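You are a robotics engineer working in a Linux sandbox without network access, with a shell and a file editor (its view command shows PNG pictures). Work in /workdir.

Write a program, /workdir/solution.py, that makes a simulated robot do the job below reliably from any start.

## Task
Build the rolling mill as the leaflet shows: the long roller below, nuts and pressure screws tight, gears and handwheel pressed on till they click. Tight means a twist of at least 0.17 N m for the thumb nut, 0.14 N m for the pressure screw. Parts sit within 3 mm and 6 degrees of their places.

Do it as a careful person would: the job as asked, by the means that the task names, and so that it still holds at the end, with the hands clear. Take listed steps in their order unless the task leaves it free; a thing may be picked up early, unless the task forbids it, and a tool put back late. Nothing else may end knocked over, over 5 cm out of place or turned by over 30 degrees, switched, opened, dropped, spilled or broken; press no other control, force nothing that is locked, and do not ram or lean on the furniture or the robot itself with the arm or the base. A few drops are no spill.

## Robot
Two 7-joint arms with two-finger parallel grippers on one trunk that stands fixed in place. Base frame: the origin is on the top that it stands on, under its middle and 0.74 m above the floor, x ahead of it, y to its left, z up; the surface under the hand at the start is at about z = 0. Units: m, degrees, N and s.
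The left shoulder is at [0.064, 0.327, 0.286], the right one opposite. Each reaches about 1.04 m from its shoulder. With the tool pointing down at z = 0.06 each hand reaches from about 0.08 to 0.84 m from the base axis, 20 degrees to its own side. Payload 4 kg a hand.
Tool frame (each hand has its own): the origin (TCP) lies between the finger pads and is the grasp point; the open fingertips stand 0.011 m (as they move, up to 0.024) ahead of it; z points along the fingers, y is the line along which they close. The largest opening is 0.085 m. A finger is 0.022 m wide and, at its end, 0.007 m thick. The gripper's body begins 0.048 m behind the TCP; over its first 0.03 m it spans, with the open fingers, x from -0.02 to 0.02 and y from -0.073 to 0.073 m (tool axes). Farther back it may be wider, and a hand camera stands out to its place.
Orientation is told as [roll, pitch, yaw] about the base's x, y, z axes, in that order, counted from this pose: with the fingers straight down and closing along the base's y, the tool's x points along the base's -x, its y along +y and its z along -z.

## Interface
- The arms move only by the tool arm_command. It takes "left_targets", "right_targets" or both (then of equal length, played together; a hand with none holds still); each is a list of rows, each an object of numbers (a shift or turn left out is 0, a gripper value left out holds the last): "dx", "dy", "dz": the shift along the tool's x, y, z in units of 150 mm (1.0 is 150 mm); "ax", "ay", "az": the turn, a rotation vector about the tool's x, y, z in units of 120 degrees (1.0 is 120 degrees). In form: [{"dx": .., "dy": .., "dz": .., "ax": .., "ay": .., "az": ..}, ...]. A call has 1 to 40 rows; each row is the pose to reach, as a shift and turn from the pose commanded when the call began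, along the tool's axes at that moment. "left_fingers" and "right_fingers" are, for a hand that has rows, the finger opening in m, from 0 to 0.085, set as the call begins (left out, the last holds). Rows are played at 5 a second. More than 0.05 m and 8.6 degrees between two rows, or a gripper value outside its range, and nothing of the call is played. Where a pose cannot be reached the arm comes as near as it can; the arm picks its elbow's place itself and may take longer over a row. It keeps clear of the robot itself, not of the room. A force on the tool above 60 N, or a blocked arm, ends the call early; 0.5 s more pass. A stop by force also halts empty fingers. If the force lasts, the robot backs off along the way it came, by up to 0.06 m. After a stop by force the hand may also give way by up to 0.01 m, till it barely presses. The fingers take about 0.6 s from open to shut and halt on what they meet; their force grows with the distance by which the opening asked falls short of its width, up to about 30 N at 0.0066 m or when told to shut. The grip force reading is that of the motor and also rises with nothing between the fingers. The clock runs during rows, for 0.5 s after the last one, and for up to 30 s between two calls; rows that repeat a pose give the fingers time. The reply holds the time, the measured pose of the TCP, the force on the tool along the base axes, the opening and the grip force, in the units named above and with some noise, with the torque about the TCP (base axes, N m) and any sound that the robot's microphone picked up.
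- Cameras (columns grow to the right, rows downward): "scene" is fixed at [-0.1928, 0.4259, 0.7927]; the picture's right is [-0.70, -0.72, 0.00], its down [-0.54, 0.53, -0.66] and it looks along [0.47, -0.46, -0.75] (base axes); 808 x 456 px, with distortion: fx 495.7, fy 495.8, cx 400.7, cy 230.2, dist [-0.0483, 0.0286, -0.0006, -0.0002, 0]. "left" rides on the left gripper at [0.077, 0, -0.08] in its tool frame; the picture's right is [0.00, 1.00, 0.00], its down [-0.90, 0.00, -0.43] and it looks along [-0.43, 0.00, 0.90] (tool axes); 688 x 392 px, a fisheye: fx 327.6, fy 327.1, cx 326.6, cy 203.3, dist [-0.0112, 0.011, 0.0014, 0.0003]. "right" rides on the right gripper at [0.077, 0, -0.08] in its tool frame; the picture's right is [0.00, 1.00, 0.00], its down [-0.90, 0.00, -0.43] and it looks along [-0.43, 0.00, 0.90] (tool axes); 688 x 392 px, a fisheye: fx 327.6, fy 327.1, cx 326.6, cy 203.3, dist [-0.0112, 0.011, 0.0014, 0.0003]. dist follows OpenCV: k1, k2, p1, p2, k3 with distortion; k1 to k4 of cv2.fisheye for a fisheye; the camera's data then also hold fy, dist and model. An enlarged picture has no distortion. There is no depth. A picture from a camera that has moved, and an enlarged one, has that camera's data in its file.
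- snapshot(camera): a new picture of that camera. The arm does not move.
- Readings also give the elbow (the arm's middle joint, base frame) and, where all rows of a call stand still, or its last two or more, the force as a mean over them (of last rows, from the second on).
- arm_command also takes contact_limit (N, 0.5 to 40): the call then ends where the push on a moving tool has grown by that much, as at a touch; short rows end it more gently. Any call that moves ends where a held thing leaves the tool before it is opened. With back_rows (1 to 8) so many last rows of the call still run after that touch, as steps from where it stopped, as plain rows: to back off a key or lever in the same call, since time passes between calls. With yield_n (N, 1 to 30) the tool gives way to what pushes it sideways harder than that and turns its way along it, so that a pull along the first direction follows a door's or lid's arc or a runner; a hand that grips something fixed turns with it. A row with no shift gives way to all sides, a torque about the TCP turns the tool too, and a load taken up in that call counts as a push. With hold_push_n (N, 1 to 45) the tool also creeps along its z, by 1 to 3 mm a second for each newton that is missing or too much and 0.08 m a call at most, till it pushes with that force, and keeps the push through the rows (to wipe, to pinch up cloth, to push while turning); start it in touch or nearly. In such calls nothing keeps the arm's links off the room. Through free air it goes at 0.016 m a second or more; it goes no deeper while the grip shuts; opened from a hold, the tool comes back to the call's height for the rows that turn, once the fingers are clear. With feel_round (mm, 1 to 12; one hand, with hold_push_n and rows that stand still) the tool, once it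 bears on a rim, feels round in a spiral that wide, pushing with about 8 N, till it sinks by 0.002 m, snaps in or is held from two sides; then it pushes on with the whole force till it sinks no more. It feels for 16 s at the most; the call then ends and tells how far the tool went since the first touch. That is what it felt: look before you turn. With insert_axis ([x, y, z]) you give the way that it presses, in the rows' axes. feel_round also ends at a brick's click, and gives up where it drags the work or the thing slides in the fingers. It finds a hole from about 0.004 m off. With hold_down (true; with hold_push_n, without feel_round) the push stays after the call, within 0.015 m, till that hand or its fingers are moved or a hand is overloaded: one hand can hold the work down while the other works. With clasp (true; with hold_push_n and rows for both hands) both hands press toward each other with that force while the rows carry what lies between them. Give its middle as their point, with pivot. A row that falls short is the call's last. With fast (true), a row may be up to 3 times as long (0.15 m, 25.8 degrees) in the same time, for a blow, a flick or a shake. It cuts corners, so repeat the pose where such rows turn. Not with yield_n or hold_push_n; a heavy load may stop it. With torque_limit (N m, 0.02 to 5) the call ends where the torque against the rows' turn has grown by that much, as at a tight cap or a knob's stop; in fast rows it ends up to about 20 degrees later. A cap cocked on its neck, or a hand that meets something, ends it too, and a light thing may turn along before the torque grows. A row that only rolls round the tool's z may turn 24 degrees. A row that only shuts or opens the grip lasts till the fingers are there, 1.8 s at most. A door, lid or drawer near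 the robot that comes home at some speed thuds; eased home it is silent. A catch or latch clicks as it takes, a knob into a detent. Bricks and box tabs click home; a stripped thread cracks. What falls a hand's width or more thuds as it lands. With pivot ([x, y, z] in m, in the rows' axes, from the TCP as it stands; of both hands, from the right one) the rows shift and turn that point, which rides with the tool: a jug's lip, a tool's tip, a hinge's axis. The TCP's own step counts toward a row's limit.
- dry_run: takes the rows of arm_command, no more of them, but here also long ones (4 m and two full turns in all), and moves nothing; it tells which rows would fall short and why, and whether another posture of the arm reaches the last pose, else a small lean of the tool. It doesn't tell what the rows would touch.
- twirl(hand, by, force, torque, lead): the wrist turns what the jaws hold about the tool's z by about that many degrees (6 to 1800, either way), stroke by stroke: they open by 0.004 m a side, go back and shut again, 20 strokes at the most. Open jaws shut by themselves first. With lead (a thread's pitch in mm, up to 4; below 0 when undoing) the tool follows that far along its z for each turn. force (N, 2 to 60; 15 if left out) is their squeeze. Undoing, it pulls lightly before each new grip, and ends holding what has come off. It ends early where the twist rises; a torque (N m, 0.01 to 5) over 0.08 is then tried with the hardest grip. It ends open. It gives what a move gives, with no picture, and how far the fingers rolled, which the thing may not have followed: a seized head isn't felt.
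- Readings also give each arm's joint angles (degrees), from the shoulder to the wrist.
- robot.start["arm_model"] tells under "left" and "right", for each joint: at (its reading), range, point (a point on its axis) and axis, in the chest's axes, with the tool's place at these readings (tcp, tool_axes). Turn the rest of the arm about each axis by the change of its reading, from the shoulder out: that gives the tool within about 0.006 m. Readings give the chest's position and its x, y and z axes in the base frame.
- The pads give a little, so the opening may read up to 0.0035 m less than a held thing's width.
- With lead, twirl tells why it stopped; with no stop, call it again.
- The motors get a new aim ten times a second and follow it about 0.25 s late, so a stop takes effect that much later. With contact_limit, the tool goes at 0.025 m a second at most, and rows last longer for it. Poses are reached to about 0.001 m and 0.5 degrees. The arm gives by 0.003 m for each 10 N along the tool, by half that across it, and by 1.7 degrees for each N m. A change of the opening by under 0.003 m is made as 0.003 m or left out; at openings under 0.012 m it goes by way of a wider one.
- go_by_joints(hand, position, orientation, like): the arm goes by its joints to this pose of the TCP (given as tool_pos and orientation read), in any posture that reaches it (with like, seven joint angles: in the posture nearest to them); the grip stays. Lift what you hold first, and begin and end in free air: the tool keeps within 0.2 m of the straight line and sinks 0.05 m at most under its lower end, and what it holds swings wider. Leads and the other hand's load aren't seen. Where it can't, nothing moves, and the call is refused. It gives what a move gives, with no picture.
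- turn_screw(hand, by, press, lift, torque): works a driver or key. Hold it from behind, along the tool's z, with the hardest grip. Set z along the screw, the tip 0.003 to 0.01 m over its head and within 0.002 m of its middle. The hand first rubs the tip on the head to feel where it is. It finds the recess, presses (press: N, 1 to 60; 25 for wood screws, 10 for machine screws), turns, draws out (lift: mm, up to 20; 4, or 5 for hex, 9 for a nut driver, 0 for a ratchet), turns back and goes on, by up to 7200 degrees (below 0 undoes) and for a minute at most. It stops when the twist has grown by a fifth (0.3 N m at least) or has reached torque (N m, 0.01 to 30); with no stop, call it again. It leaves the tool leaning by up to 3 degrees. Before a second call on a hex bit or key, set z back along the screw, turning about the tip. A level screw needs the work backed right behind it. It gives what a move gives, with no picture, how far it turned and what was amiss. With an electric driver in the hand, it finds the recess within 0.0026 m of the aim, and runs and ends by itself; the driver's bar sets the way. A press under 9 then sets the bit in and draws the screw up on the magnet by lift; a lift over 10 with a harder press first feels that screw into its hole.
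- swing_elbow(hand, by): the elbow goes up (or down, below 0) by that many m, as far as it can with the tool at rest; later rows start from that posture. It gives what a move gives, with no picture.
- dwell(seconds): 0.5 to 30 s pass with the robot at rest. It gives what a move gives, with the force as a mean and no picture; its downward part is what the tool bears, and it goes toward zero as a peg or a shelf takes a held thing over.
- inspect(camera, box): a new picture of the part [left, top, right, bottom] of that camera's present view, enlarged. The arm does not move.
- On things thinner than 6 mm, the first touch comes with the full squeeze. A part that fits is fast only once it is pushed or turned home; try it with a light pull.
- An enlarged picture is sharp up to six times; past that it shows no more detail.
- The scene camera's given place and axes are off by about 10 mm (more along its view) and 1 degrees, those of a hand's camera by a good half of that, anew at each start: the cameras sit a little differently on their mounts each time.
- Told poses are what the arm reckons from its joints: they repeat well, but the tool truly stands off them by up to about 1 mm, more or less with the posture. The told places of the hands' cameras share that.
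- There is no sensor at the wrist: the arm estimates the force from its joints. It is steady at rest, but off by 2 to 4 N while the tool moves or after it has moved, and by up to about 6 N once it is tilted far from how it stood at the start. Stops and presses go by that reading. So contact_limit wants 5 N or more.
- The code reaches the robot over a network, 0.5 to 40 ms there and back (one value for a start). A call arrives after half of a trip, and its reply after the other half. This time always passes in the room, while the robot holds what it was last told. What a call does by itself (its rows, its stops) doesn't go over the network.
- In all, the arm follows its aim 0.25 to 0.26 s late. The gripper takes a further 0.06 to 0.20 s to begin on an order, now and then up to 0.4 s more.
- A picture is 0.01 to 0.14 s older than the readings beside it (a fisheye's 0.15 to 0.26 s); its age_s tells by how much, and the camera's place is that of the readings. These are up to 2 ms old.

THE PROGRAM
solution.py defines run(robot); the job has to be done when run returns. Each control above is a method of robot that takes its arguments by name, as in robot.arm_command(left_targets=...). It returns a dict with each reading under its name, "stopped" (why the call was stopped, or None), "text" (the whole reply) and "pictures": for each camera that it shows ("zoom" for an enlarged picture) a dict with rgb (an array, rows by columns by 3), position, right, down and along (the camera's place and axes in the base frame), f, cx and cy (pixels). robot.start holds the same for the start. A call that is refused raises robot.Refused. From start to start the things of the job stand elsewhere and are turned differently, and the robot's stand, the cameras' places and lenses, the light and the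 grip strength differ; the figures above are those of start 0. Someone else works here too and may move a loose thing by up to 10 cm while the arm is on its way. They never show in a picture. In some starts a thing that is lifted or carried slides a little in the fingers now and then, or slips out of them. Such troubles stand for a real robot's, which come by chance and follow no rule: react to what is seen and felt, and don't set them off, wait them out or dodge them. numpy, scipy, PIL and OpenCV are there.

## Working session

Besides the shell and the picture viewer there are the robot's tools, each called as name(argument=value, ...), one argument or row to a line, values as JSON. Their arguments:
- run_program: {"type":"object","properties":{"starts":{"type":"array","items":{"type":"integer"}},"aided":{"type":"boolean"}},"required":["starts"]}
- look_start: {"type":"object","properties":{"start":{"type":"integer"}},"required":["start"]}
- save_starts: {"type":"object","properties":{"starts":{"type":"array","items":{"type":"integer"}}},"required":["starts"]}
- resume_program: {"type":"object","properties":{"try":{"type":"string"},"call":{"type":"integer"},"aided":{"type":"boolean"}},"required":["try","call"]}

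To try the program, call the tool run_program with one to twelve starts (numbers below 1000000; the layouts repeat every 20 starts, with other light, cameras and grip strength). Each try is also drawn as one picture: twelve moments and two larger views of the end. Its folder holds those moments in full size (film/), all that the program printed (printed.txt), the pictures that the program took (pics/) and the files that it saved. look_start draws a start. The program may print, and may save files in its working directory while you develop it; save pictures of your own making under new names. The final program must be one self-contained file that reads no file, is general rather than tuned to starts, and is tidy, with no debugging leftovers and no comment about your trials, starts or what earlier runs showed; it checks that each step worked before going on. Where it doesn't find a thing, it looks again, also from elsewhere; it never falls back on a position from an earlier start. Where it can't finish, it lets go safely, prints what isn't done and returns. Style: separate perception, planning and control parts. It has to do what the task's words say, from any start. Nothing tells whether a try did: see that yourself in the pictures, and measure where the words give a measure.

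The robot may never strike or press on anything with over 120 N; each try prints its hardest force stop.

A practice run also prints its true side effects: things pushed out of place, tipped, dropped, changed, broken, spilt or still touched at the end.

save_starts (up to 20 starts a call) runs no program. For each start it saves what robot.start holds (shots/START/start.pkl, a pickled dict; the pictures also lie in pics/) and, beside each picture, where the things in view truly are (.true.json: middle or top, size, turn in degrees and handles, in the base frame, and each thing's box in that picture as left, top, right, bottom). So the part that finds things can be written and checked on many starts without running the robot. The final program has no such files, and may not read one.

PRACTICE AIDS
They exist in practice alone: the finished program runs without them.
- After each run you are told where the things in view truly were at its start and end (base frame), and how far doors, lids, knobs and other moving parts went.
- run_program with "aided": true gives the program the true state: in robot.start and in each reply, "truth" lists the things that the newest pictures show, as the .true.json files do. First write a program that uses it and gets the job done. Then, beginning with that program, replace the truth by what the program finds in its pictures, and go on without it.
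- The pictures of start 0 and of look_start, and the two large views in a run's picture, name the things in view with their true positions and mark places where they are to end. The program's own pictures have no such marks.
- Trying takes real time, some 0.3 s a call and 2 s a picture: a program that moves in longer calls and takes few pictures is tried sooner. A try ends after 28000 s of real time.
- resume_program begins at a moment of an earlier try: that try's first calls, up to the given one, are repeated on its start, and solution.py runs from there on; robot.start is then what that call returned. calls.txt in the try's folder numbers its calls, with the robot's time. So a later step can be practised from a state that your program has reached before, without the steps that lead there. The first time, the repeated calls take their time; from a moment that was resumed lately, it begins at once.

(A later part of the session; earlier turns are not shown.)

```bash
cd /workdir; cat src/g_control.py; cat src/f_grasping.py
```

```text
# ======================================================================================
# Control: one hand
# ======================================================================================

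TOUCH = 6.0
GIVE_PER_NEWTON = 0.7


class Trouble(Exception):
    """A step did not go as planned."""


class Mishap(Trouble):
    """A part has slipped or has been moved; the plan is not to blame."""


class Refusal(Trouble):
    """The robot would not take a call."""


class Link:
    """The robot, its newest readings, and the number of clicks that it has heard."""

    def __init__(self, robot):
        self.robot, self.readings, self.clicks = robot, dict(robot.start), 0

    def call(self, control, **arguments):
        try:
            reply = getattr(self.robot, control)(**arguments)
        except self.robot.Refused as refusal:
            raise Refusal(f"{control} was refused: {refusal}") from refusal
        self.readings.update(reply)
        self.clicks += bool(re.search(r"heard:.*(click|snap)", reply["text"]))
        return reply


class Hand:
    """Moves one hand in the bench's axes and takes its pictures."""

    def __init__(self, link, side):
        self.link, self.side, self.arm = link, side, Arm(link.robot.start, side)
        self.lens = link.robot.start["pictures"][side]
        self.camera = inverse(self.told_pose) @ camera_pose(self.lens)
        self.commanded, self.grip_width = self.told_pose, WIDE_OPEN

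    def reading(self, name):
        return np.asarray(self.link.readings[f"{self.side}_{name}"], float)

    @property
    def told_pose(self):
        rotation = Rotation.from_euler("xyz", self.reading("orientation"), degrees=True).as_matrix()
        return pose_of(rotation @ STRAIGHT_DOWN[:3, :3], 1000 * self.reading("tool_pos"))

    @property
    def pose(self):
        return self.arm.told_axes(self.told_pose) @ self.told_pose

    @property
    def opening(self):
        return 1000 * float(self.reading("opening"))

    @property
    def is_holding(self):
        return abs(self.opening - self.grip_width + 1) < 3.5

    def as_told(self, pose):
        return inverse(self.arm.told_axes(inverse(self.arm.base) @ pose)) @ pose

    def move(self, control, goal, **arguments):
        """Makes a call that moves this hand. The goal is the told pose at which it is to end, or
        None if the robot feels its own way."""
        reply = self.link.call(control, **arguments)
        leeway = 2 + GIVE_PER_NEWTON * np.linalg.norm(self.reading("ft_force"))
        arrived = goal is not None and not reply["stopped"] and gap_between(self.told_pose, goal)[0] < leeway
        self.commanded = goal if arrived else self.told_pose
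        if "left the tool" in (reply["stopped"] or ""):
            raise Mishap("the part has slipped from the fingers")
        return reply

    def command(self, poses, **options):
        """Plays told poses as the rows of one call."""
        steps = [inverse(self.commanded) @ pose for pose in poses]
        numbers = [np.r_[step[:3, 3] / 150, rotation_vector(step[:3, :3]) / 120].tolist() for step in steps]
        rows = [dict(zip(("dx", "dy", "dz", "ax", "ay", "az"), row)) for row in numbers]
        return self.move("arm_command", None if "hold_push_n" in options else poses[-1],
                         **{f"{self.side}_targets": rows}, **options)

    def follow(self, poses, **options):
        """Goes through the poses; false if it was stopped on the way."""
        batches = (poses[k:k + 24] for k in range(0, len(poses), 24))
        return not any(self.command([self.as_told(pose) for pose in batch], **options)["stopped"] for batch in batches)

    def slide(self, goal, step=25, **options):
        """Goes straight to the goal, by rows no longer than step; false if it was stopped."""
        start = self.arm.told_axes(self.commanded) @ self.commanded
        return self.follow(straight_between(start, goal, step), **options)

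    def ease(self, goal, step):
        """Goes gently towards the goal; gives how far short of it the tool has met something."""
        for _ in range(4):
            before = self.pose
            went_through = self.slide(goal, step, contact_limit=TOUCH)
            short = gap_between(self.pose, goal)[0]
            if (went_through and short < 2.5) or gap_between(before, self.pose)[0] < 2:
                break
            step = min(step, 1.5)
        return short

    def push_till_click(self, direction, most):
        """Pushes that way ever harder, with no more than that force, and then lets up."""
        start, clicks, at_rest = self.pose, self.link.clicks, self.reading("ft_force")
        for depth in np.arange(2, 6 + GIVE_PER_NEWTON * most, 2.0):
            self.slide(moved(start, depth * direction), 1)
            if self.link.clicks > clicks or np.linalg.norm(self.reading("ft_force") - at_rest) > most:
                break
        self.slide(moved(start, (self.pose - start)[:3, 3] @ direction * direction), 4)

    def feel_for_hole(self, direction):
        axis = (direction @ self.pose[:3, :3]).tolist()
        self.command([self.commanded] * 5, hold_push_n=8, insert_axis=axis, feel_round=3)

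    def twirl(self, torque, lead):
        """Screws what is between the fingers on for a while; tells whether it took the torque."""
        reply = self.move("twirl", None, hand=self.side, by=1800, force=25, torque=torque, lead=lead)
        return "rose to the torque" in (reply["stopped"] or "")

    def set_opening(self, opening):
        self.command([self.commanded] * 4, **{f"{self.side}_fingers": min(opening, WIDE_OPEN) / 1000})

    def open_for(self, width):
        self.grip_width = width
        self.set_opening(width + FINGER_ROOM)

    def grip(self):
        """Shuts on what the fingers were opened for; tells whether it is there."""
        self.set_opening(self.grip_width - 9)
        return self.is_holding

    def release(self):
        if self.opening < self.grip_width + FINGER_ROOM - 2:
            self.open_for(self.grip_width)

    def go_by_joints(self, goal):
        """Goes to the goal with all joints turning evenly; false if it was stopped."""
        told = self.as_told(goal)
        orientation = Rotation.from_matrix(told[:3, :3] @ STRAIGHT_DOWN[:3, :3]).as_euler("xyz", degrees=True)
        try:
            return not self.move("go_by_joints", told, hand=self.side, position=(told[:3, 3] / 1000).tolist(),
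                                 orientation=orientation.tolist(),
                                 like=(self.arm.angles([goal])[0] * self.arm.signs).tolist())["stopped"]
        except Refusal:
            return self.follow(self.arm.between(self.pose, goal))

    def route_to(self, goal, bodies, load=None):
        return find_route(self.arm, self.pose, goal, self.opening, bodies, load)

    def take_route(self, route):
        if route is None:
            raise Trouble(f"the {self.side} arm has no free way")
        for last, stop in zip([self.pose] + route, route):
            went_through = self.slide(stop) if is_plumb(last, stop) else self.go_by_joints(stop)
            if not went_through or max(gap_between(self.pose, stop)) > 5:
                raise Trouble(f"the {self.side} arm was stopped on its way")

    def travel(self, goal, bodies, load=None):
        self.take_route(self.route_to(goal, bodies, load))

    def pixel_of(self, point):
        """Where the point lies in the camera's plain fisheye picture."""
        x, y, z = apply(inverse(self.pose @ self.camera @ self.arm.mount), point)
        angle = np.arctan2(np.hypot(x, y), z)
        bent = angle * np.polyval([*self.lens["dist"][::-1], 1], angle ** 2)
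        return np.array([self.lens["cx"], self.lens["cy"]]) + self.lens["f"] * bent * unit(np.array([x, y]))

    def look(self, point, radius):
        """A view of what lies within the radius of the point, once the hand has come to rest."""
        self.command([self.commanded])
        distance = np.linalg.norm(point - apply(self.pose, CAMERA_PLACE))
        size = np.array(self.lens["rgb"].shape[1::-1])
        half = np.clip(self.lens["f"] * np.arctan(radius / distance), 45, 260)
        middle = np.clip(self.pixel_of(point), 20, size - 20)
        box = np.r_[np.maximum(middle - half, 0), np.minimum(middle + half, size)]
        picture = self.link.call("inspect", camera=self.side, box=box.astype(int).tolist())["pictures"]["zoom"]
        return View(picture, self.arm, self.told_pose, self.opening)


# ======================================================================================
# Planning: how to take a part so that it can be put where it goes
# ======================================================================================

FINGER_ROOM = 7.5
STEEPEST_LEAN = 62.0
CLEARANCES = (0.8, -0.3)
HOVER = 55.0
ASTRIDE_SHAFT = 14.0


@dataclass(frozen=True, eq=False)
class Grip:
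    """The tool's pose in the axes of a part that is so wide between the pads."""
    pose: np.ndarray
    width: float
    cost: float = 0.0

    @property
    def is_axial(self):
        return angle_between(self.pose[:3, 2], -Z) < 4 and np.linalg.norm(self.pose[:2, 3]) < 1.5


def grips_by(pinch, shape):
    """The grips of that family; those cost less in which the pads cover more of the part."""
    tip, square, skin = fingertip(pinch.width), np.roll(pinch.across, 1), shape.skin(1.5)
    faces = skin[np.abs(np.abs(skin @ pinch.across) - pinch.width / 2) < 0.8]
    options = []
    for angle, side, bite, sidestep in itertools.product(range(0, 360, 15), BOTH, pinch.bites, pinch.sidesteps):
        along, across = apply(turn(pinch.across, angle), square), side * pinch.across
        pose = pose_of(np.c_[np.cross(across, along), across, along], pinch.middle) @ shift(sidestep, 0, bite - tip)
        fingers, knuckles, _ = (part.distance(apply(inverse(pose), skin)).min()
                                for part in gripper_parts(round(pinch.width)))
        if fingers > -0.6 and knuckles > 2:
            x, _, z = apply(inverse(pose), faces).T
            options.append((pose, np.sum((np.abs(x) < 11.1) & (z < tip)), pinch.cost + abs(sidestep) / 10))
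    most = max(covered for _, covered, _ in options)
    return [Grip(pose, pinch.width, cost + 4 * (1 - covered / most))
            for pose, covered, cost in options if covered > 0.3 * most]


@lru_cache(maxsize=None)
def grips_of(kind):
    return [grip for pinch in kind.pinches for grip in grips_by(pinch, kind.shape)]


@dataclass(frozen=True, eq=False)
class Stance:
    """A grip on a part that is in its seat, or so far out of it as the drop says."""
    seat: Seat
    pose: np.ndarray
    drop: float
    grip: Grip
    cost: float

    @property
    def tool(self):
        return self.seat.out(self.pose, self.drop) @ self.grip.pose


def room_at(arm, seat, tool, drop, width, bodies, margin):
    """The least room that the hand has on its way in and out; it isn't sought below the margin."""
    least = 3.0
    for distance in np.arange(0, seat.clear - drop + 7, 7):
        for opening in (width + FINGER_ROOM, width)[:1 + (distance < 20)]:
            least = hand_clearance(arm, seat.out(tool, distance), opening, bodies, least)
            if least < margin:
                return least
    return least if np.isfinite(arm.strain([seat.out(tool, seat.clear - drop + 20)])[0]) else -np.inf


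class Stances:
    """The ways in which an arm can hold a part in one of some seats, clear of the bodies by the
    margin. They are checked closely only when asked for."""

    def __init__(self, arm, seats, bodies, margin):
        self.arm, self.grips, self.bodies, self.margin = arm, grips_of(seats[0].kind), bodies, margin
        self.options = [(seat, seat.pose @ symmetry, drop) for seat in seats
                        for symmetry in seat.kind.symmetries for drop in seat.drops]
        poses = np.array([seat.out(pose, drop) for seat, pose, drop in self.options])
        self.tools = tools = poses[None] @ np.array([grip.pose for grip in self.grips])[:, None]
        lean, tip_over = np.degrees(np.arccos(np.clip(-tools[..., 2, 2], -1, 1))), np.abs(tools[..., 2, 1])
        axial, widths = np.array([(grip.is_axial, grip.width) for grip in self.grips]).T[..., None]
        usable = (lean < STEEPEST_LEAN) & (tip_over < 0.7) & ((axial > 0) | (seats[0].torque == 0))
        self.costs = np.full(lean.shape, np.inf)
        for width in np.unique(widths):
            some = usable & (widths == width)
            if some.any():
                self.costs[some] = self.rough_costs(tools[some], width)
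        self.costs += (lean / 30) ** 2 + 3 * tip_over + np.array([drop for _, _, drop in self.options]) / 4

    def rough_costs(self, tools, width):
        """The arm's strain, or infinity where a corner of the gripper is plainly in something."""
        fingers, knuckles, _ = gripper_parts(round(width + FINGER_ROOM))
        corners = np.concatenate([fingers.corners[fingers.corners[:, 2] > 0], knuckles.corners[-20:]])
        points = corners @ tools[:, :3, :3].transpose(0, 2, 1) + tools[:, None, :3, 3]
        least = distances(points.reshape(-1, 3), self.bodies + [TABLE], 1).reshape(len(tools), -1).min(axis=1)
        return np.where(least >= self.margin, self.arm.strain(tools), np.inf)

    def shun(self, tools):
        """Makes the stances dearer in which the tool stands much like one of these."""
        for tool in tools:
            self.costs += 3 * (np.sum((self.tools - tool)[..., :3, :] ** 2 / (0.1, 0.1, 0.1, 400), axis=(2, 3)) < 1)

    def best(self, index, limit):
        """The cheapest stance with that grip, if there is one below the limit."""
        grip, best = self.grips[index], None
        for k in np.argsort(self.costs[index])[:20]:
            if self.costs[index, k] >= limit:
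                break
            seat, pose, drop = self.options[k]
            least = room_at(self.arm, seat, self.tools[index, k], drop, grip.width, self.bodies, self.margin)
            cost = self.costs[index, k] + 3 - least
            if least >= self.margin and cost < limit:
                best, limit = Stance(seat, pose, drop, grip, cost), cost
        return best


@dataclass(frozen=True, eq=False)
class Transfer:
    arm: Arm
    part: Body
    taking: Stance
    putting: Stance

    @property
    def cost(self):
        return self.taking.grip.cost + self.taking.cost + self.putting.cost

    def has_route(self, bodies):
        grip = self.taking.grip
        start, goal = (end.seat.out(end.pose, end.seat.clear) @ grip.pose for end in (self.taking, self.putting))
        return find_route(self.arm, start, goal, grip.width, bodies, self.part.at(inverse(grip.pose))) is not None


def free_spots(near, radius, bodies, surroundings, count=2):
    """Level places with much room around and above them, not far from the given one."""
    spots = np.array([(x, y, 0.0) for x in range(-260, 81, 20) for y in range(-300, 301, 20)])
    spots[:, 2] = ground_under(spots)
    ring = np.array([apply(turn(Z, angle), (radius + 8) * X) for angle in range(0, 360, 45)])
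    spots = spots[np.all(ground_under(spots[:, None] + ring) == spots[:, 2:], axis=1)]
    room = np.minimum(distances(spots + 10 * Z, [body for body in bodies if body is not BOARD], 200) - radius,
                      distances(spots + 150 * Z, surroundings, 200) - 90)
    costs = np.where(room > 12, np.linalg.norm(spots - near, axis=1) / 10 - np.minimum(room, 55), np.inf)
    chosen = []
    for k in np.argsort(costs)[:np.isfinite(costs).sum()]:
        if len(chosen) < count and all(np.linalg.norm(spots[k] - spot) > 70 for spot in chosen):
            chosen.append(spots[k])
    return chosen


def turn_needed(kind, up, goal):
    """How far a part that has this direction of its own on top must be tipped to fit the goal."""
    return min(angle_between(symmetry[:3, :3] @ up, goal[2, :3]) for symmetry in kind.symmetries)


def can_be_tipped(arm, pose, goal, bodies):
    """Whether the hand has room to lean over a part from the side that is to come on top."""
    x, y, z = pose[:3, :3] @ goal[2, :3]
    leaning = shift(*pose[:3, 3] + 35 * Z) @ turn(Z, np.degrees(np.arctan2(y, x))) @ turn(Y, 45)
    tools = [leaning @ turn(Z, spin) @ STRAIGHT_DOWN for spin in (0, 180)]
    return abs(z) > 0.9 or any(arm.strain([tool])[0] < 1 and hand_clearance(arm, tool, 40, bodies, 10) >= 10
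                               for tool in tools)


def resting_seats(arm, part, goal, bodies):
    """Groups of seats in which to put the part down; those come first in which it lies most as
    the goal pose has it."""
    kind = part.kind
    cups = [cup for cup in CUPS if clearance(apply(cup.pose, 25 * Z)[None], bodies + [part], 5) >= 5]
    if kind is SCREW and cups:
        yield [Seat("cup", kind, moved(cup.pose, 29 * Z), 32, 16.8, (1, 5)) for cup in cups]
    spots = free_spots(part.place, kind.shape.radius, bodies, arm.surroundings())
    for rest in sorted(kind.rests[:1] if kind is SCREW else kind.rests, key=lambda up: turn_needed(kind, up, goal)):
        height = -np.min(kind.shape.corners @ rest)
        yaws = [0] if kind.is_round and abs(rest[2]) == 1 else range(0, 360, 45)
        poses = [shift(*spot + height * Z) @ turn(Z, yaw) @ turn_onto(rest, Z) for spot in spots for yaw in yaws]
        yield [Seat("free place", kind, pose, 40, drops=(1, 4)) for pose in poses if can_be_tipped(arm, pose, goal, bodies)]


class Planner:
    """Chooses the next transfer. The arms come with what it costs to call on each; the shunned
    poses of the tool have led to trouble before."""

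    def __init__(self, scene, arms, shunned, margin):
        self.scene, self.arms, self.shunned, self.margin = scene, arms, shunned, margin

    def best_transfer(self, arm, part, seats, limit):
        """The cheapest way below the limit for the arm to bring the part to one of the seats."""
        lying = Seat("old place", part.kind, part.kind.spun_upright(part.pose), HOVER, 10)
        taking, putting = (Stances(arm, some, self.scene.bodies(but=part), self.margin) for some in ([lying], seats))
        for stances in (taking, putting):
            stances.shun(self.shunned)
        grip_costs, least_putting = np.array([grip.cost for grip in taking.grips]), putting.costs.min(axis=1)
        bounds, best = grip_costs + least_putting + taking.costs.min(axis=1), None
        for k in np.argsort(bounds):
            if bounds[k] >= limit:
                break
            take = taking.best(k, limit - grip_costs[k] - least_putting[k])
            put = take and putting.best(k, limit - grip_costs[k] - take.cost)
            if put:
                best = Transfer(arm, part, take, put)
                limit = best.cost
        return best

    def cheapest(self, choices):
        best, limit = None, np.inf
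        for part, arm, seats in choices:
            transfer = seats and self.best_transfer(arm, part, seats, limit - self.arms[arm])
            if transfer:
                best, limit = transfer, transfer.cost + self.arms[arm]
        return best

    def put_downs(self, part, goal, ranks):
        groups = zip(*(resting_seats(arm, part, goal, self.scene.bodies(but=part)) for arm in self.arms))
        for seats in itertools.islice(groups, *ranks):
            yield self.cheapest(zip(itertools.repeat(part), self.arms, seats))

    def in_the_way(self, seat):
        """The loose parts that lie in the seat or on the way into it."""
        path = np.concatenate([apply(seat.out(seat.pose, distance), seat.kind.shape.skin(4))
                               for distance in np.arange(0, seat.clear, 4)])
        return [part for part in self.scene.loose if clearance(path, [part], 0) < 0]

    def transfers(self, seat):
        """What would help to fill the seat, the best first: to bring a part there, to put a part
        down better, or to take away what hems it in."""
        parts = self.in_the_way(seat)[:1] or sorted(
            (part for part in self.scene.loose if part.kind is seat.kind),
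            key=lambda part: turn_needed(seat.kind, part.pose[2, :3], seat.pose))
        yield self.cheapest(itertools.product([part for part in parts if part.kind is seat.kind],
                                              self.arms, [[seat]]))
        for ranks, part in itertools.product(((0, 1), (1, 3)), parts):
            yield from self.put_downs(part, seat.pose if part.kind is seat.kind else part.pose, ranks)
            gaps = {other: other.distance(part.place) for other in self.scene.loose if other is not part}
            for other in sorted((other for other in gaps if gaps[other] < 45), key=gaps.get):
                yield from self.put_downs(other, other.pose, ranks)


def pushing_pose(arm, seat, bodies):
    """The tool's pose in which the fingertips, astride the shaft, bear on the seated part."""
    face = seat.out(seat.pose, seat.kind.shape.high[2])[:3, 3]
    tools = [shift(*face) @ turn(X, lean) @ turn(Z, side * 90) @ STRAIGHT_DOWN
             @ shift(side * 11, 0, -fingertip(ASTRIDE_SHAFT)) for lean in (20, 30, 40) for side in BOTH]
    return min(tools, key=lambda tool: arm.strain([tool, seat.out(tool, seat.clear)]).sum()
               - hand_clearance(arm, tool, ASTRIDE_SHAFT, bodies, 5))


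def next_transfer(scene, arms, shunned, seat):
    """The next transfer for the seat, with room to spare if it can be had; or None."""
    for margin in CLEARANCES:
        for transfer in Planner(scene, arms, shunned, margin).transfers(seat):
            if transfer and transfer.has_route(scene.bodies(but=transfer.part)):
                return transfer
    return None
```

```bash
cd /workdir; cat src/b_models.py
```

```text
@dataclass(eq=False)
class Body:
    """A shape somewhere on the bench; kind tells which part of the mill it is, if any."""
    shape: Shape
    pose: np.ndarray
    kind: "Kind" = None

    @property
    def place(self):
        return self.pose[:3, 3]

    def distance(self, points):
        return self.shape.distance(apply(inverse(self.pose), points))

    def hides(self, points, eye):
        back = inverse(self.pose)
        return self.shape.hides(apply(back, points), apply(back, eye))

    def at(self, pose):
        return Body(self.shape, pose, self.kind)


def distances(points, bodies, enough):
    """How far each point is from the nearest of the bodies, or enough if that is less."""
    least, reach = np.full(len(points), float(enough)), max(enough, 0)
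    middle = (points.min(axis=0) + points.max(axis=0)) / 2
    spread = np.linalg.norm(np.ptp(points, axis=0)) / 2
    for body in bodies:
        if np.linalg.norm(body.place - middle) < spread + body.shape.radius + reach:
            local = apply(inverse(body.pose), points)
            near = np.all((local > body.shape.low - reach) & (local < body.shape.high + reach), axis=1)
            if near.any():
                least[near] = np.minimum(least[near], body.shape.distance(local[near]))
    return least


def clearance(points, bodies, enough):
    return distances(points, bodies, enough).min()


# ======================================================================================
# Models: the shapes of the kit and of the gripper, and what the leaflet asks for
# ======================================================================================
# The bench's axes have their origin on the table under the middle of the mill's frame;
# x points towards the leaflet and the shafts point along -y.

BOTH = (-1, 1)
BOARD_TOP = 12.0
HOUSING_Y = 41.72
STUD_X = 23.05
SILL_TOP = 45.55
POST_TOP = 109.4
STUD_TOP = 131.8
SHORT_HALF, TALL_HALF = 6.93, 15.25
LOWER_AXIS = SILL_TOP + 2 * SHORT_HALF
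UPPER_AXIS = LOWER_AXIS + 2 * TALL_HALF
BRIDGE_THICKNESS, BOSS_TOP = 10.14, 13.28
SCREW_MIDDLE = 133.2
JOURNAL_END, SHORT_END, LONG_END = 54.2, 66.8, 82.8
GEAR_HALF, HUB_HALF = 5.5, 7.0
ALONG_SHAFT = turn(X, 90)
UPSIDE_DOWN = STRAIGHT_DOWN = turn(Y, 180)
WIDE_OPEN = 85.0
CAMERA_PLACE = np.array([77.0, 0, -81])
CLEAR_SIGHT = np.array([-0.225, 0, 0.974])
PARKED_ANGLES = np.array([0, 0, 0, 85, 0, 30, 0])


def centred(x, y, zs):
    return Box((-x, x), (-y, y), zs)


def frame_shape():
    solids = [centred(63.15, 64.1, (BOARD_TOP, 15)), centred(53.75, 54.36, (BOARD_TOP, 26))]
    for side in BOTH:
        ys = side * HOUSING_Y + np.array([-7.62, 7.62])
        solids.append(Box((-13.58, 13.58), ys, (26, SILL_TOP)))
        for end in BOTH:
            top = STUD_TOP - 1.5 if end * side < 0 else 116
            solids += [Box((end * 13.58, end * 32.25), ys, (26, POST_TOP)),
                       Rod((POST_TOP, top), 3, at=(end * STUD_X, side * HOUSING_Y))]
    return Shape(solids, step=2.5)


def block_shape(half, grooved_faces):
    flanges = [Box((-16.8, 16.8), (side * 8.47, side * 11.4), (-half, half)) for side in BOTH]
    grooves = [Rod((-11.41, 11.41), 7.15, at=(0, face * (half + 0.1)), axis=1) for face in grooved_faces]
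    lips = [((end * 7.15, -11.4, face * half), (end * 7.15, 11.4, face * half))
            for end in BOTH for face in grooved_faces]
    return Shape([centred(13, 11.4, (-half, half))] + flanges, grooves, lips, step=1.2)


def roller_shape(shaft_end):
    return Shape([Rod((-29.3, 29.3), 15), Rod((-53.2, -29.3), 6.93), Rod((29.3, JOURNAL_END), 6.93),
                  Rod((JOURNAL_END, shaft_end), 4.9)], step=2)


def bridge_shape():
    solids, hollows = [centred(14.76, HOUSING_Y - 9.84, (0, BRIDGE_THICKNESS))], []
    for y in (-HOUSING_Y, HOUSING_Y):
        solids += [Box((-32.7, 32.7), (y - 9.84, y + 9.84), (0, BRIDGE_THICKNESS)),
                   Rod((BRIDGE_THICKNESS, BOSS_TOP), 9, at=(0, y))]
        hollows += [Rod((-0.01, BOSS_TOP + 0.01), 5.25, at=(0, y))]
        hollows += [Rod((-0.01, BRIDGE_THICKNESS + 0.01), 3.47, at=(end * STUD_X, y)) for end in BOTH]
    return Shape(solids, hollows)


def nut_shape():
    return Shape([Rod((0, 5), 6.7), Rod((5, 15), 12.1, 11.65)], [Rod((-0.01, 15.01), 3.2)], step=1.2)


def screw_shape():
    return Shape([Rod((15.1, 28), 14.8, 13.9), Rod((-10.8, 15.1), 7), Rod((-26, -10.8), 3.93),
                  Rod((-28, -26), 2, 3.93)], step=1.2)


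def gear_shape():
    return Shape([Rod((-GEAR_HALF, GEAR_HALF), 15.3)], [Rod((-5.51, 5.51), 5.2)], step=1.2)


def wheel_shape():
    dishes = [Rod((face * 2, face * 6.01)[::face], 28) for face in BOTH]
    rim = [Rod((-6, -4.4), 35.9, 37.5), Rod((-4.4, 4.4), 37.5), Rod((4.4, 6), 37.5, 35.9)]
    return Shape(rim, dishes + [Rod((-6.01, 6.01), 6.25)], step=2)


def fingertip(opening):
    """How far ahead of the tool's origin the fingers end."""
    return np.sqrt(57.15 ** 2 - (opening / 2 - 5.5) ** 2) - 32.8


@lru_cache(maxsize=None)
def gripper_parts(opening):
    """The fingers, the knuckles and the rest of the hand, in the tool's axes."""
    half, tip = opening / 2, fingertip(opening)
    fingers, knuckles = [], [centred(12, 42, (-100, -48))]
    for side in BOTH:
        fingers += [Box((-11, 11), (side * half, side * (half + 7)), (tip - 37.5, tip)),
                    Box((-6.5, 6.5), (side * (half + 7), side * (half + 13.5)), (tip - 45, tip - 6.5))]
        knuckles += [Box((-13.5, 13.5), (side * (half + 1), side * (half + 20)), (tip - 58, tip - 37.5)),
                     Box((-13.5, 13.5), (side * (half + 1), side * (half + 32)), (tip - 58, tip - 44)),
                     Box((-19.5, 19.5), (side * 8, side * max(65, half + 32)), (-100, tip - 58))]
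    rest = [Rod((-310, -100), 40), Box((-56, -30), (-16, 16), (-121, -83)),
            Box((62, 100), (-16, 16), (-117, -82)), Box((30, 83), (-16, 16), (-133, -105)),
            Box((35, 83), (-46, 46), (-172, -133))]
    return Shape(fingers), Shape(knuckles), Shape(rest)


@lru_cache(maxsize=None)
def gripper_skins(opening):
    return [part.skin(step) for part, step in zip(gripper_parts(opening), (2.8, 5, 11))]


@dataclass(frozen=True, eq=False)
class Pinch:
    """A family of grips: the jaws close along across, on both sides of the middle."""
    across: np.ndarray
    width: float
    bites: tuple
    middle: tuple = (0, 0, 0)
    sidesteps: tuple = (0,)
    cost: float = 0.0


@dataclass(frozen=True, eq=False)
class Kind:
    """A sort of part. Its flips and, if round, all turns about z leave it looking the same."""
    name: str
    shape: Shape
    pinches: tuple
    rests: tuple
    flips: tuple = ()
    is_round: bool = False
    warm: bool = None

    @cached_property
    def symmetries(self):
        spins = [turn(Z, angle) for angle in range(0, 360, 15 if self.is_round else 360)]
        return np.array([flip @ spin for flip in (np.eye(4), *self.flips) for spin in spins])

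    def at(self, pose):
        return Body(self.shape, pose, self)

    def spun_upright(self, pose):
        """The same pose; a round part is counted so that its x points as far up as it can."""
        return pose @ turn(Z, np.degrees(np.arctan2(pose[2, 1], pose[2, 0]))) if self.is_round else pose

    def nearest_alike(self, pose, model):
        """Of the poses that look the same as the given one, that which is nearest to the model."""
        poses = [pose @ flip for flip in (np.eye(4), *self.flips)]
        if self.is_round:
            poses = [pose_of((turn_onto(model[:3, 2], p[:3, 2]) @ model)[:3, :3], p[:3, 3]) for p in poses]
        return min(poses, key=lambda p: gap_between(p, model)[1])


HALF_TURN = turn(Z, 180)
ALL_FACES = (Z, X, Y, -Z)
ROLLER_PINCHES = (Pinch(Y, 30, (12, 8)),)
GEAR_PINCHES = (Pinch(Y, 30, (6, 3.5), sidesteps=(-8.5, -6, 6, 8.5)),)
SHORT_BLOCK = Kind("short bearing block", block_shape(SHORT_HALF, (1,)),
                   (Pinch(Y, 22.8, (5, 2.5, 0)), Pinch(X, 33.6, (5, 0, -3), cost=3),
                    Pinch(Z, 13.9, (8, 3), cost=3)), ALL_FACES, (HALF_TURN,))
TALL_BLOCK = Kind("tall bearing block", block_shape(TALL_HALF, BOTH),
                  (Pinch(Y, 22.8, (6, -2.5, -5)), Pinch(X, 33.6, (6, 2, -2), cost=3),
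                   Pinch(Z, 30.5, (6, 2, -2), cost=3)), (Z, X, Y), (HALF_TURN, turn(X, 180), UPSIDE_DOWN))
LONG_ROLLER = Kind("long roller", roller_shape(LONG_END), ROLLER_PINCHES, (X,), is_round=True)
SHORT_ROLLER = Kind("short roller", roller_shape(SHORT_END), ROLLER_PINCHES, (X,), is_round=True)
BRIDGE = Kind("top bridge", bridge_shape(), (Pinch(X, 29.5, (5, 3.5), (0, 0, 5)),),
              (Z, -Z, X), (HALF_TURN,))
NUT = Kind("thumb nut", nut_shape(), (Pinch(Y, 24.4, (4, 2), (0, 0, 10), (-6, 0, 6)),), (Z, X, -Z), is_round=True)
SCREW = Kind("pressure screw", screw_shape(), (Pinch(Y, 30, (7, 4), (0, 0, 21.5)),),
             (unit(np.array([0.966, 0, 0.259])), -Z), is_round=True)
BRASS_GEAR = Kind("brass gear", gear_shape(), GEAR_PINCHES, (Z,), (UPSIDE_DOWN,), True, warm=True)
BLACK_GEAR = Kind("black gear", gear_shape(), GEAR_PINCHES, (Z,), (UPSIDE_DOWN,), True, warm=False)
WHEEL = Kind("handwheel", wheel_shape(), (Pinch(Y, 75, (10, 6, 3.5), sidesteps=(-8.5, 0, 8.5)),), (Z,), (UPSIDE_DOWN,), True)

FRAME = Body(frame_shape(), np.eye(4))
BOARD = Body(Shape([Box((-135, 113), (-328, 329), (0, BOARD_TOP))], step=6), np.eye(4))
TABLE = Body(Shape([Box((-360, 400), (-570, 600), (-40, 0))]), np.eye(4))
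CUPS = [Body(Shape([Rod((0, 17.8), 12)], [Rod((0, 17.81), 4.4)]), shift(-107.8, y, BOARD_TOP))
        for y in (28.0, -32.6)]


def kit_fixtures():
    """What is fixed to the board besides the frame: cups, pins, cradles, bars and holders."""
    cradle = Shape([Box((end * 15.5, end * 19.3), (side * 19.1, side * 24.7), (0, 15.7))
                    for end in BOTH for side in BOTH])
    pin = Shape([Rod((0, 8), 2.3)])
    bars = Shape([Box((-28, 28), (side * 32, side * 38), (0, 8)) for side in BOTH])
    gear_holder = Shape([centred(16.4, 9.9, (0, 7.5))], [centred(14.1, 6.3, (0, 7.51))])
    wheel_holder = Shape([centred(33, 11.5, (0, 13.3))], [centred(29, 7.6, (0, 13.31))])
    layout = [(cradle, 55, 220), (cradle, 75, -200.4), (pin, -108, 84.6), (pin, -108, -90), (bars, -2, -200.3),
              (gear_holder, -80, -176), (gear_holder, -80, -231), (wheel_holder, -80, -292)]
    return CUPS + [Body(shape, shift(x, y, BOARD_TOP)) for shape, x, y in layout]


def parts_in_holders():
    """The large parts, as they would lie in the kit's holders."""
    return [LONG_ROLLER.at(shift(55, 220, 27) @ ALONG_SHAFT), SHORT_ROLLER.at(shift(75, -200.4, 27) @ ALONG_SHAFT),
            BRIDGE.at(shift(-2, -200.3, 20)), BRASS_GEAR.at(shift(-80, -176, 27) @ ALONG_SHAFT),
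            BLACK_GEAR.at(shift(-80, -231, 27) @ ALONG_SHAFT), WHEEL.at(shift(-80, -292, 49.5) @ ALONG_SHAFT)]


@dataclass(frozen=True, eq=False)
class Seat:
    """A place for a part. The part comes from the side that way points to. Counted from the
    seat, it is free of all around it at clear, meets its guide at entry, and may be let go at
    any of the drops. Some are fastened over the last stretch, the catch: by a thread of that
    lead, which is tight at that torque, or else by a push that ends in a click."""
    name: str
    kind: Kind
    pose: np.ndarray
    clear: float
    entry: float = 0.0
    drops: tuple = (0,)
    way: tuple = (0, 0, 1)
    catch: float = 0.0
    lead: float = 0.0
    torque: float = 0.0

    def out(self, pose, distance):
        return moved(pose, distance * np.array(self.way))

    def holds(self, part):
        distance, angle = gap_between(self.kind.nearest_alike(part.pose, self.pose), self.pose)
        return distance < 2.8 and angle < 5.5


def leaflet_steps():
    """The seats of each step, in the leaflet's order."""
    def blocks(name, kind, centre, attitude, drops):
        bottom = centre - kind.shape.high[2]
        return [Seat(name, kind, shift(0, side * HOUSING_Y, centre) @ attitude, STUD_TOP + 10 - bottom,
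                     POST_TOP - bottom, drops) for side in BOTH]

    def roller(kind, axis):
        return [Seat(kind.name, kind, shift(z=axis) @ ALONG_SHAFT, STUD_TOP + 25 - axis, 15, (0.5,))]

    def on_shaft(kind, axis, centre, shaft_end, half):
        entry = shaft_end + half - centre
        pose = shift(0, -centre, axis) @ ALONG_SHAFT
        return [Seat(kind.name, kind, pose, entry + 14, entry, way=(0, -1, 0), catch=2.5)]

    bridge_top = POST_TOP + BRIDGE_THICKNESS
    nuts = [Seat(NUT.name, NUT, shift(-side * STUD_X, side * HOUSING_Y, bridge_top),
                 STUD_TOP + 14 - bridge_top, STUD_TOP - bridge_top, catch=6.0, lead=1.0, torque=0.17)
            for side in BOTH]
    screws = [Seat(SCREW.name, SCREW, shift(0, side * HOUSING_Y, SCREW_MIDDLE), 44, 17.5,
                   catch=7.5, lead=1.25, torque=0.14) for side in BOTH]
    return [
        blocks("lower bearing block", SHORT_BLOCK, LOWER_AXIS - SHORT_HALF, np.eye(4), (0.5, 5, 10, 15, 20)),
        roller(LONG_ROLLER, LOWER_AXIS),
        blocks("middle bearing block", TALL_BLOCK, LOWER_AXIS + TALL_HALF, np.eye(4), (0.5, 3, 6)),
        roller(SHORT_ROLLER, UPPER_AXIS),
        blocks("upper bearing block", SHORT_BLOCK, UPPER_AXIS + SHORT_HALF, UPSIDE_DOWN, (8, 9.5)),
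        [Seat(BRIDGE.name, BRIDGE, shift(z=POST_TOP), STUD_TOP + 12 - POST_TOP, STUD_TOP - POST_TOP, (0.5,))],
        nuts,
        screws,
        on_shaft(BRASS_GEAR, LOWER_AXIS, JOURNAL_END + GEAR_HALF, LONG_END, GEAR_HALF)
        + on_shaft(BLACK_GEAR, UPPER_AXIS, JOURNAL_END + GEAR_HALF, SHORT_END, GEAR_HALF),
        on_shaft(WHEEL, LOWER_AXIS, JOURNAL_END + 2 * GEAR_HALF + HUB_HALF, LONG_END, HUB_HALF)]


SEATS = [seat for step in leaflet_steps() for seat in step]


def room_bodies():
    """The space that is left to the leaflet behind the board and to the wall on the right."""
    leaflet = Body(Shape([Box((0, 200), (-290, 290), (0, 370))]), shift(122, 0, 0) @ turn(Y, 26))
    wall = Body(Shape([Box((-600, 600), (-700, -580), (0, 1200))]), np.eye(4))
    return [leaflet, wall]


ROOM = room_bodies()


def trunk_shape(side):
    """The robot as the arm on that side finds it, with the other arm parked."""
    return Shape([Rod((0, 70), 52), Box((-80, 75), (-32, 32), (70, 115)), Rod((115, 1000), 25),
                  Rod((0, 340), 52, at=(60, side * 330)), Rod((0, 750), 65, at=(60, -side * 330))])


class Arm:
    """The kinematics of one arm that holds its elbow up. Calibration finds its base on the
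    bench, its joints' offsets, and the mount: the true camera in the told camera's axes."""

    def __init__(self, start, side):
        model = start["arm_model"][side]
        points, axes = 1000 * np.array(model["point"] + [model["tcp"]]), np.array(model["axis"], float)
        for k in reversed(range(7)):
            back = shift(*points[k]) @ turn(axes[k], -model["at"][k]) @ shift(*-points[k])
            points[k + 1:], axes[k + 1:] = apply(back, points[k + 1:]), axes[k + 1:] @ back[:3, :3].T
        points += 1000 * np.array(start["chest position"])
        self.signs = np.sign(axes[:, 1] + axes[:, 2])
        self.shoulder = np.r_[points[0, :2], points[1, 2]]
        self.upper, self.fore, self.last = np.diff(points[[1, 3, 5, 7], 2])
        self.side = np.sign(self.shoulder[1])
        self.trunk = trunk_shape(self.side)
        self.base, self.mount, self.offsets = np.eye(4), np.eye(4), np.zeros(7)

    def angles(self, tools):
        """The joints' angles for tool poses on the bench, all counted about +z or +y."""
        tools = inverse(self.base) @ np.asarray(tools)
        x, y, z = (tools[:, :3, 3] - self.last * tools[:, :3, 2] - self.shoulder).T
        cosine = (x * x + y * y + z * z - self.upper ** 2 - self.fore ** 2) / (2 * self.upper * self.fore)
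        heading, bend = np.arctan2(y, x), np.arccos(np.clip(cosine, -1, 1))
        lean = np.arctan2(np.hypot(x, y), z) - np.arctan2(self.fore * np.sin(bend), self.upper + self.fore * cosine)
        forearms = Rotation.from_euler("ZY", np.c_[heading, lean + bend]).inv().as_matrix()
        wrist = forearms @ tools[:, :3, :3] @ HALF_TURN[:3, :3]
        roll, spin = np.arctan2(wrist[:, 1, 2], wrist[:, 0, 2]), np.arctan2(wrist[:, 2, 1], -wrist[:, 2, 0])
        nod = np.arccos(np.clip(wrist[:, 2, 2], -1, 1))
        return np.degrees(np.c_[heading, lean, np.zeros_like(lean), bend, roll, nod, spin])

    def links(self, angles):
        """The tool's pose at these angles, and points on the arm's middle line."""
        upper = self.base @ shift(*self.shoulder) @ turn(Z, angles[0]) @ turn(Y, angles[1])
        elbow = upper @ shift(z=self.upper) @ turn(Z, angles[2]) @ turn(Y, angles[3])
        wrist = elbow @ shift(z=self.fore) @ turn(Z, angles[4]) @ turn(Y, angles[5]) @ turn(Z, angles[6])
        spine = np.vstack([apply(upper, self.upper / 2 * Z), np.linspace(elbow[:3, 3], wrist[:3, 3], 5)])
        return wrist @ shift(z=self.last) @ HALF_TURN, spine

    def told_axes(self, told_tool):
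        """What turns told poses into poses on the bench while the tool stands like this."""
        angles = self.angles([self.base @ told_tool])[0]
        return self.links(angles + self.offsets)[0] @ inverse(self.links(angles)[0]) @ self.base

    def strain(self, tools):
        """How awkward each pose is for the arm; infinite where it is out of reach."""
        heading, lean, _, bend, roll, nod, spin = np.abs(self.angles(tools)).T
        crossing = -self.side * apply(inverse(self.base), np.asarray(tools)[:, :3, 3])[:, 1]
        excess = np.array([(heading - 110) / 40, (lean - 100) / 15, (bend - 122) / 16, (35 - bend) / 20,
                           (roll - 80) / 70, (28 - nod) / 18, (nod - 100) / 12, (spin - 135) / 32,
                           (crossing - 100) / 220])
        return np.where(excess.max(axis=0) < 1, 3 * np.sum(np.maximum(excess, 0) ** 2, axis=0), np.inf)

    def between(self, start, end):
        """The poses that the tool passes as the joints turn evenly from one pose to the other."""
        first, last = self.angles([start, end])
        count = int(max(gap_between(start, end)[0] / 12, np.abs(last - first).max() / 7)) + 2
        return [self.links(angles)[0] for angles in np.linspace(first, last, count)[1:]]

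    def parked(self):
        """A pose high up and out of the other arm's way."""
        return self.links(PARKED_ANGLES)[0]

    def surroundings(self):
        return [Body(self.trunk, self.base), TABLE] + ROOM
```

```bash
cd /workdir; ls runs/024_start8 | head -30; cat runs/024_start8/printed.txt | cut -c1-200 | head -60; grep -n 'twirl' runs/024_start8/log.txt | cut -c1-330
```

```text
calls.txt
film
film.png
log.txt
pics
printed.txt
solution.py
state00.pkl
state01.pkl
state02.pkl
state03.pkl
state04.pkl
state05.pkl
state06.pkl
state07.pkl
state08.pkl
state09.pkl
v0111_follow0.jpg
v0111_follow1.jpg
v0120_hand.jpg
v0123_hand.jpg
v0133_follow0.jpg
v0133_follow1.jpg
v0140_follow0.jpg
v0140_follow1.jpg
v0149_hand.jpg
v0152_hand.jpg
v0163_follow0.jpg
v0163_follow1.jpg
v0171_follow0.jpg
Trouble: the thumb nut does not get tight.
Trouble: the thumb nut does not lie as it did.
Trouble: the thumb nut does not go into its place.
Trouble: the thumb nut is not between the fingers.
Trouble: the thumb nut does not go into its place.
Trouble: the thumb nut does not go into its place.
Trouble: the thumb nut does not go into its place.
Trouble: the thumb nut does not go into its place.
Trouble: the thumb nut does not go into its place.
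Trouble: the thumb nut does not go into its place.
Trouble: the thumb nut does not go into its place.
Trouble: the thumb nut does not go into its place.
Trouble: the thumb nut does not go into its place.
Trouble: the thumb nut could not be mounted.
Not done: thumb nut, thumb nut, pressure screw, pressure screw, brass gear, black gear, handwheel.
301:  #409 956s R twirl<screw_on<put {'by': 1800, 'force': 25, 'torque': 0.255, 'lead': 1.0} at [ 25.32 -42.18 156.59] F[ 2.  0. -1.] o37.6  fingers rolled: 920.0 / strokes: 6
302:  #410 1010s R twirl<screw_on<put {'by': 1800, 'force': 25, 'torque': 0.255, 'lead': 1.0} at [ 26.31 -41.19 161.19] F[1. 1. 0.] o0.0 STOP the grip shut on nothing fingers rolled: 372.0 / strokes: 4 / stopped: the grip shut on nothing
303:  #411 1012s R twirl<screw_on<put {'by': 1800, 'force': 25, 'torque': 0.255, 'lead': 1.0} at [ 26.41 -41.19 161.19] F[2. 1. 0.] o0.0 STOP the jaws are shut, and hold nothing fingers rolled: 0.0 / strokes: 0 / stopped: the jaws are shut, and hold nothing
304:  #412 1015s R twirl<screw_on<put {'by': 1800, 'force': 25, 'torque': 0.255, 'lead': 1.0} at [ 26.41 -41.19 161.19] F[2. 0. 0.] o0.0 STOP the jaws are shut, and hold nothing fingers rolled: 0.0 / strokes: 0 / stopped: the jaws are shut, and hold nothing
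305:  #413 1017s R twirl<screw_on<put {'by': 1800, 'force': 25, 'torque': 0.255, 'lead': 1.0} at [ 26.41 -41.19 161.19] F[2. 1. 0.] o0.0 STOP the jaws are shut, and hold nothing fingers rolled: 0.0 / strokes: 0 / stopped: the jaws are shut, and hold nothing
306:  #414 1019s R twirl<screw_on<put {'by': 1800, 'force': 25, 'torque': 0.255, 'lead': 1.0} at [ 26.41 -41.19 161.19] F[2. 1. 0.] o0.0 STOP the jaws are shut, and hold nothing fingers rolled: 0.0 / strokes: 0 / stopped: the jaws are shut, and hold nothing
```

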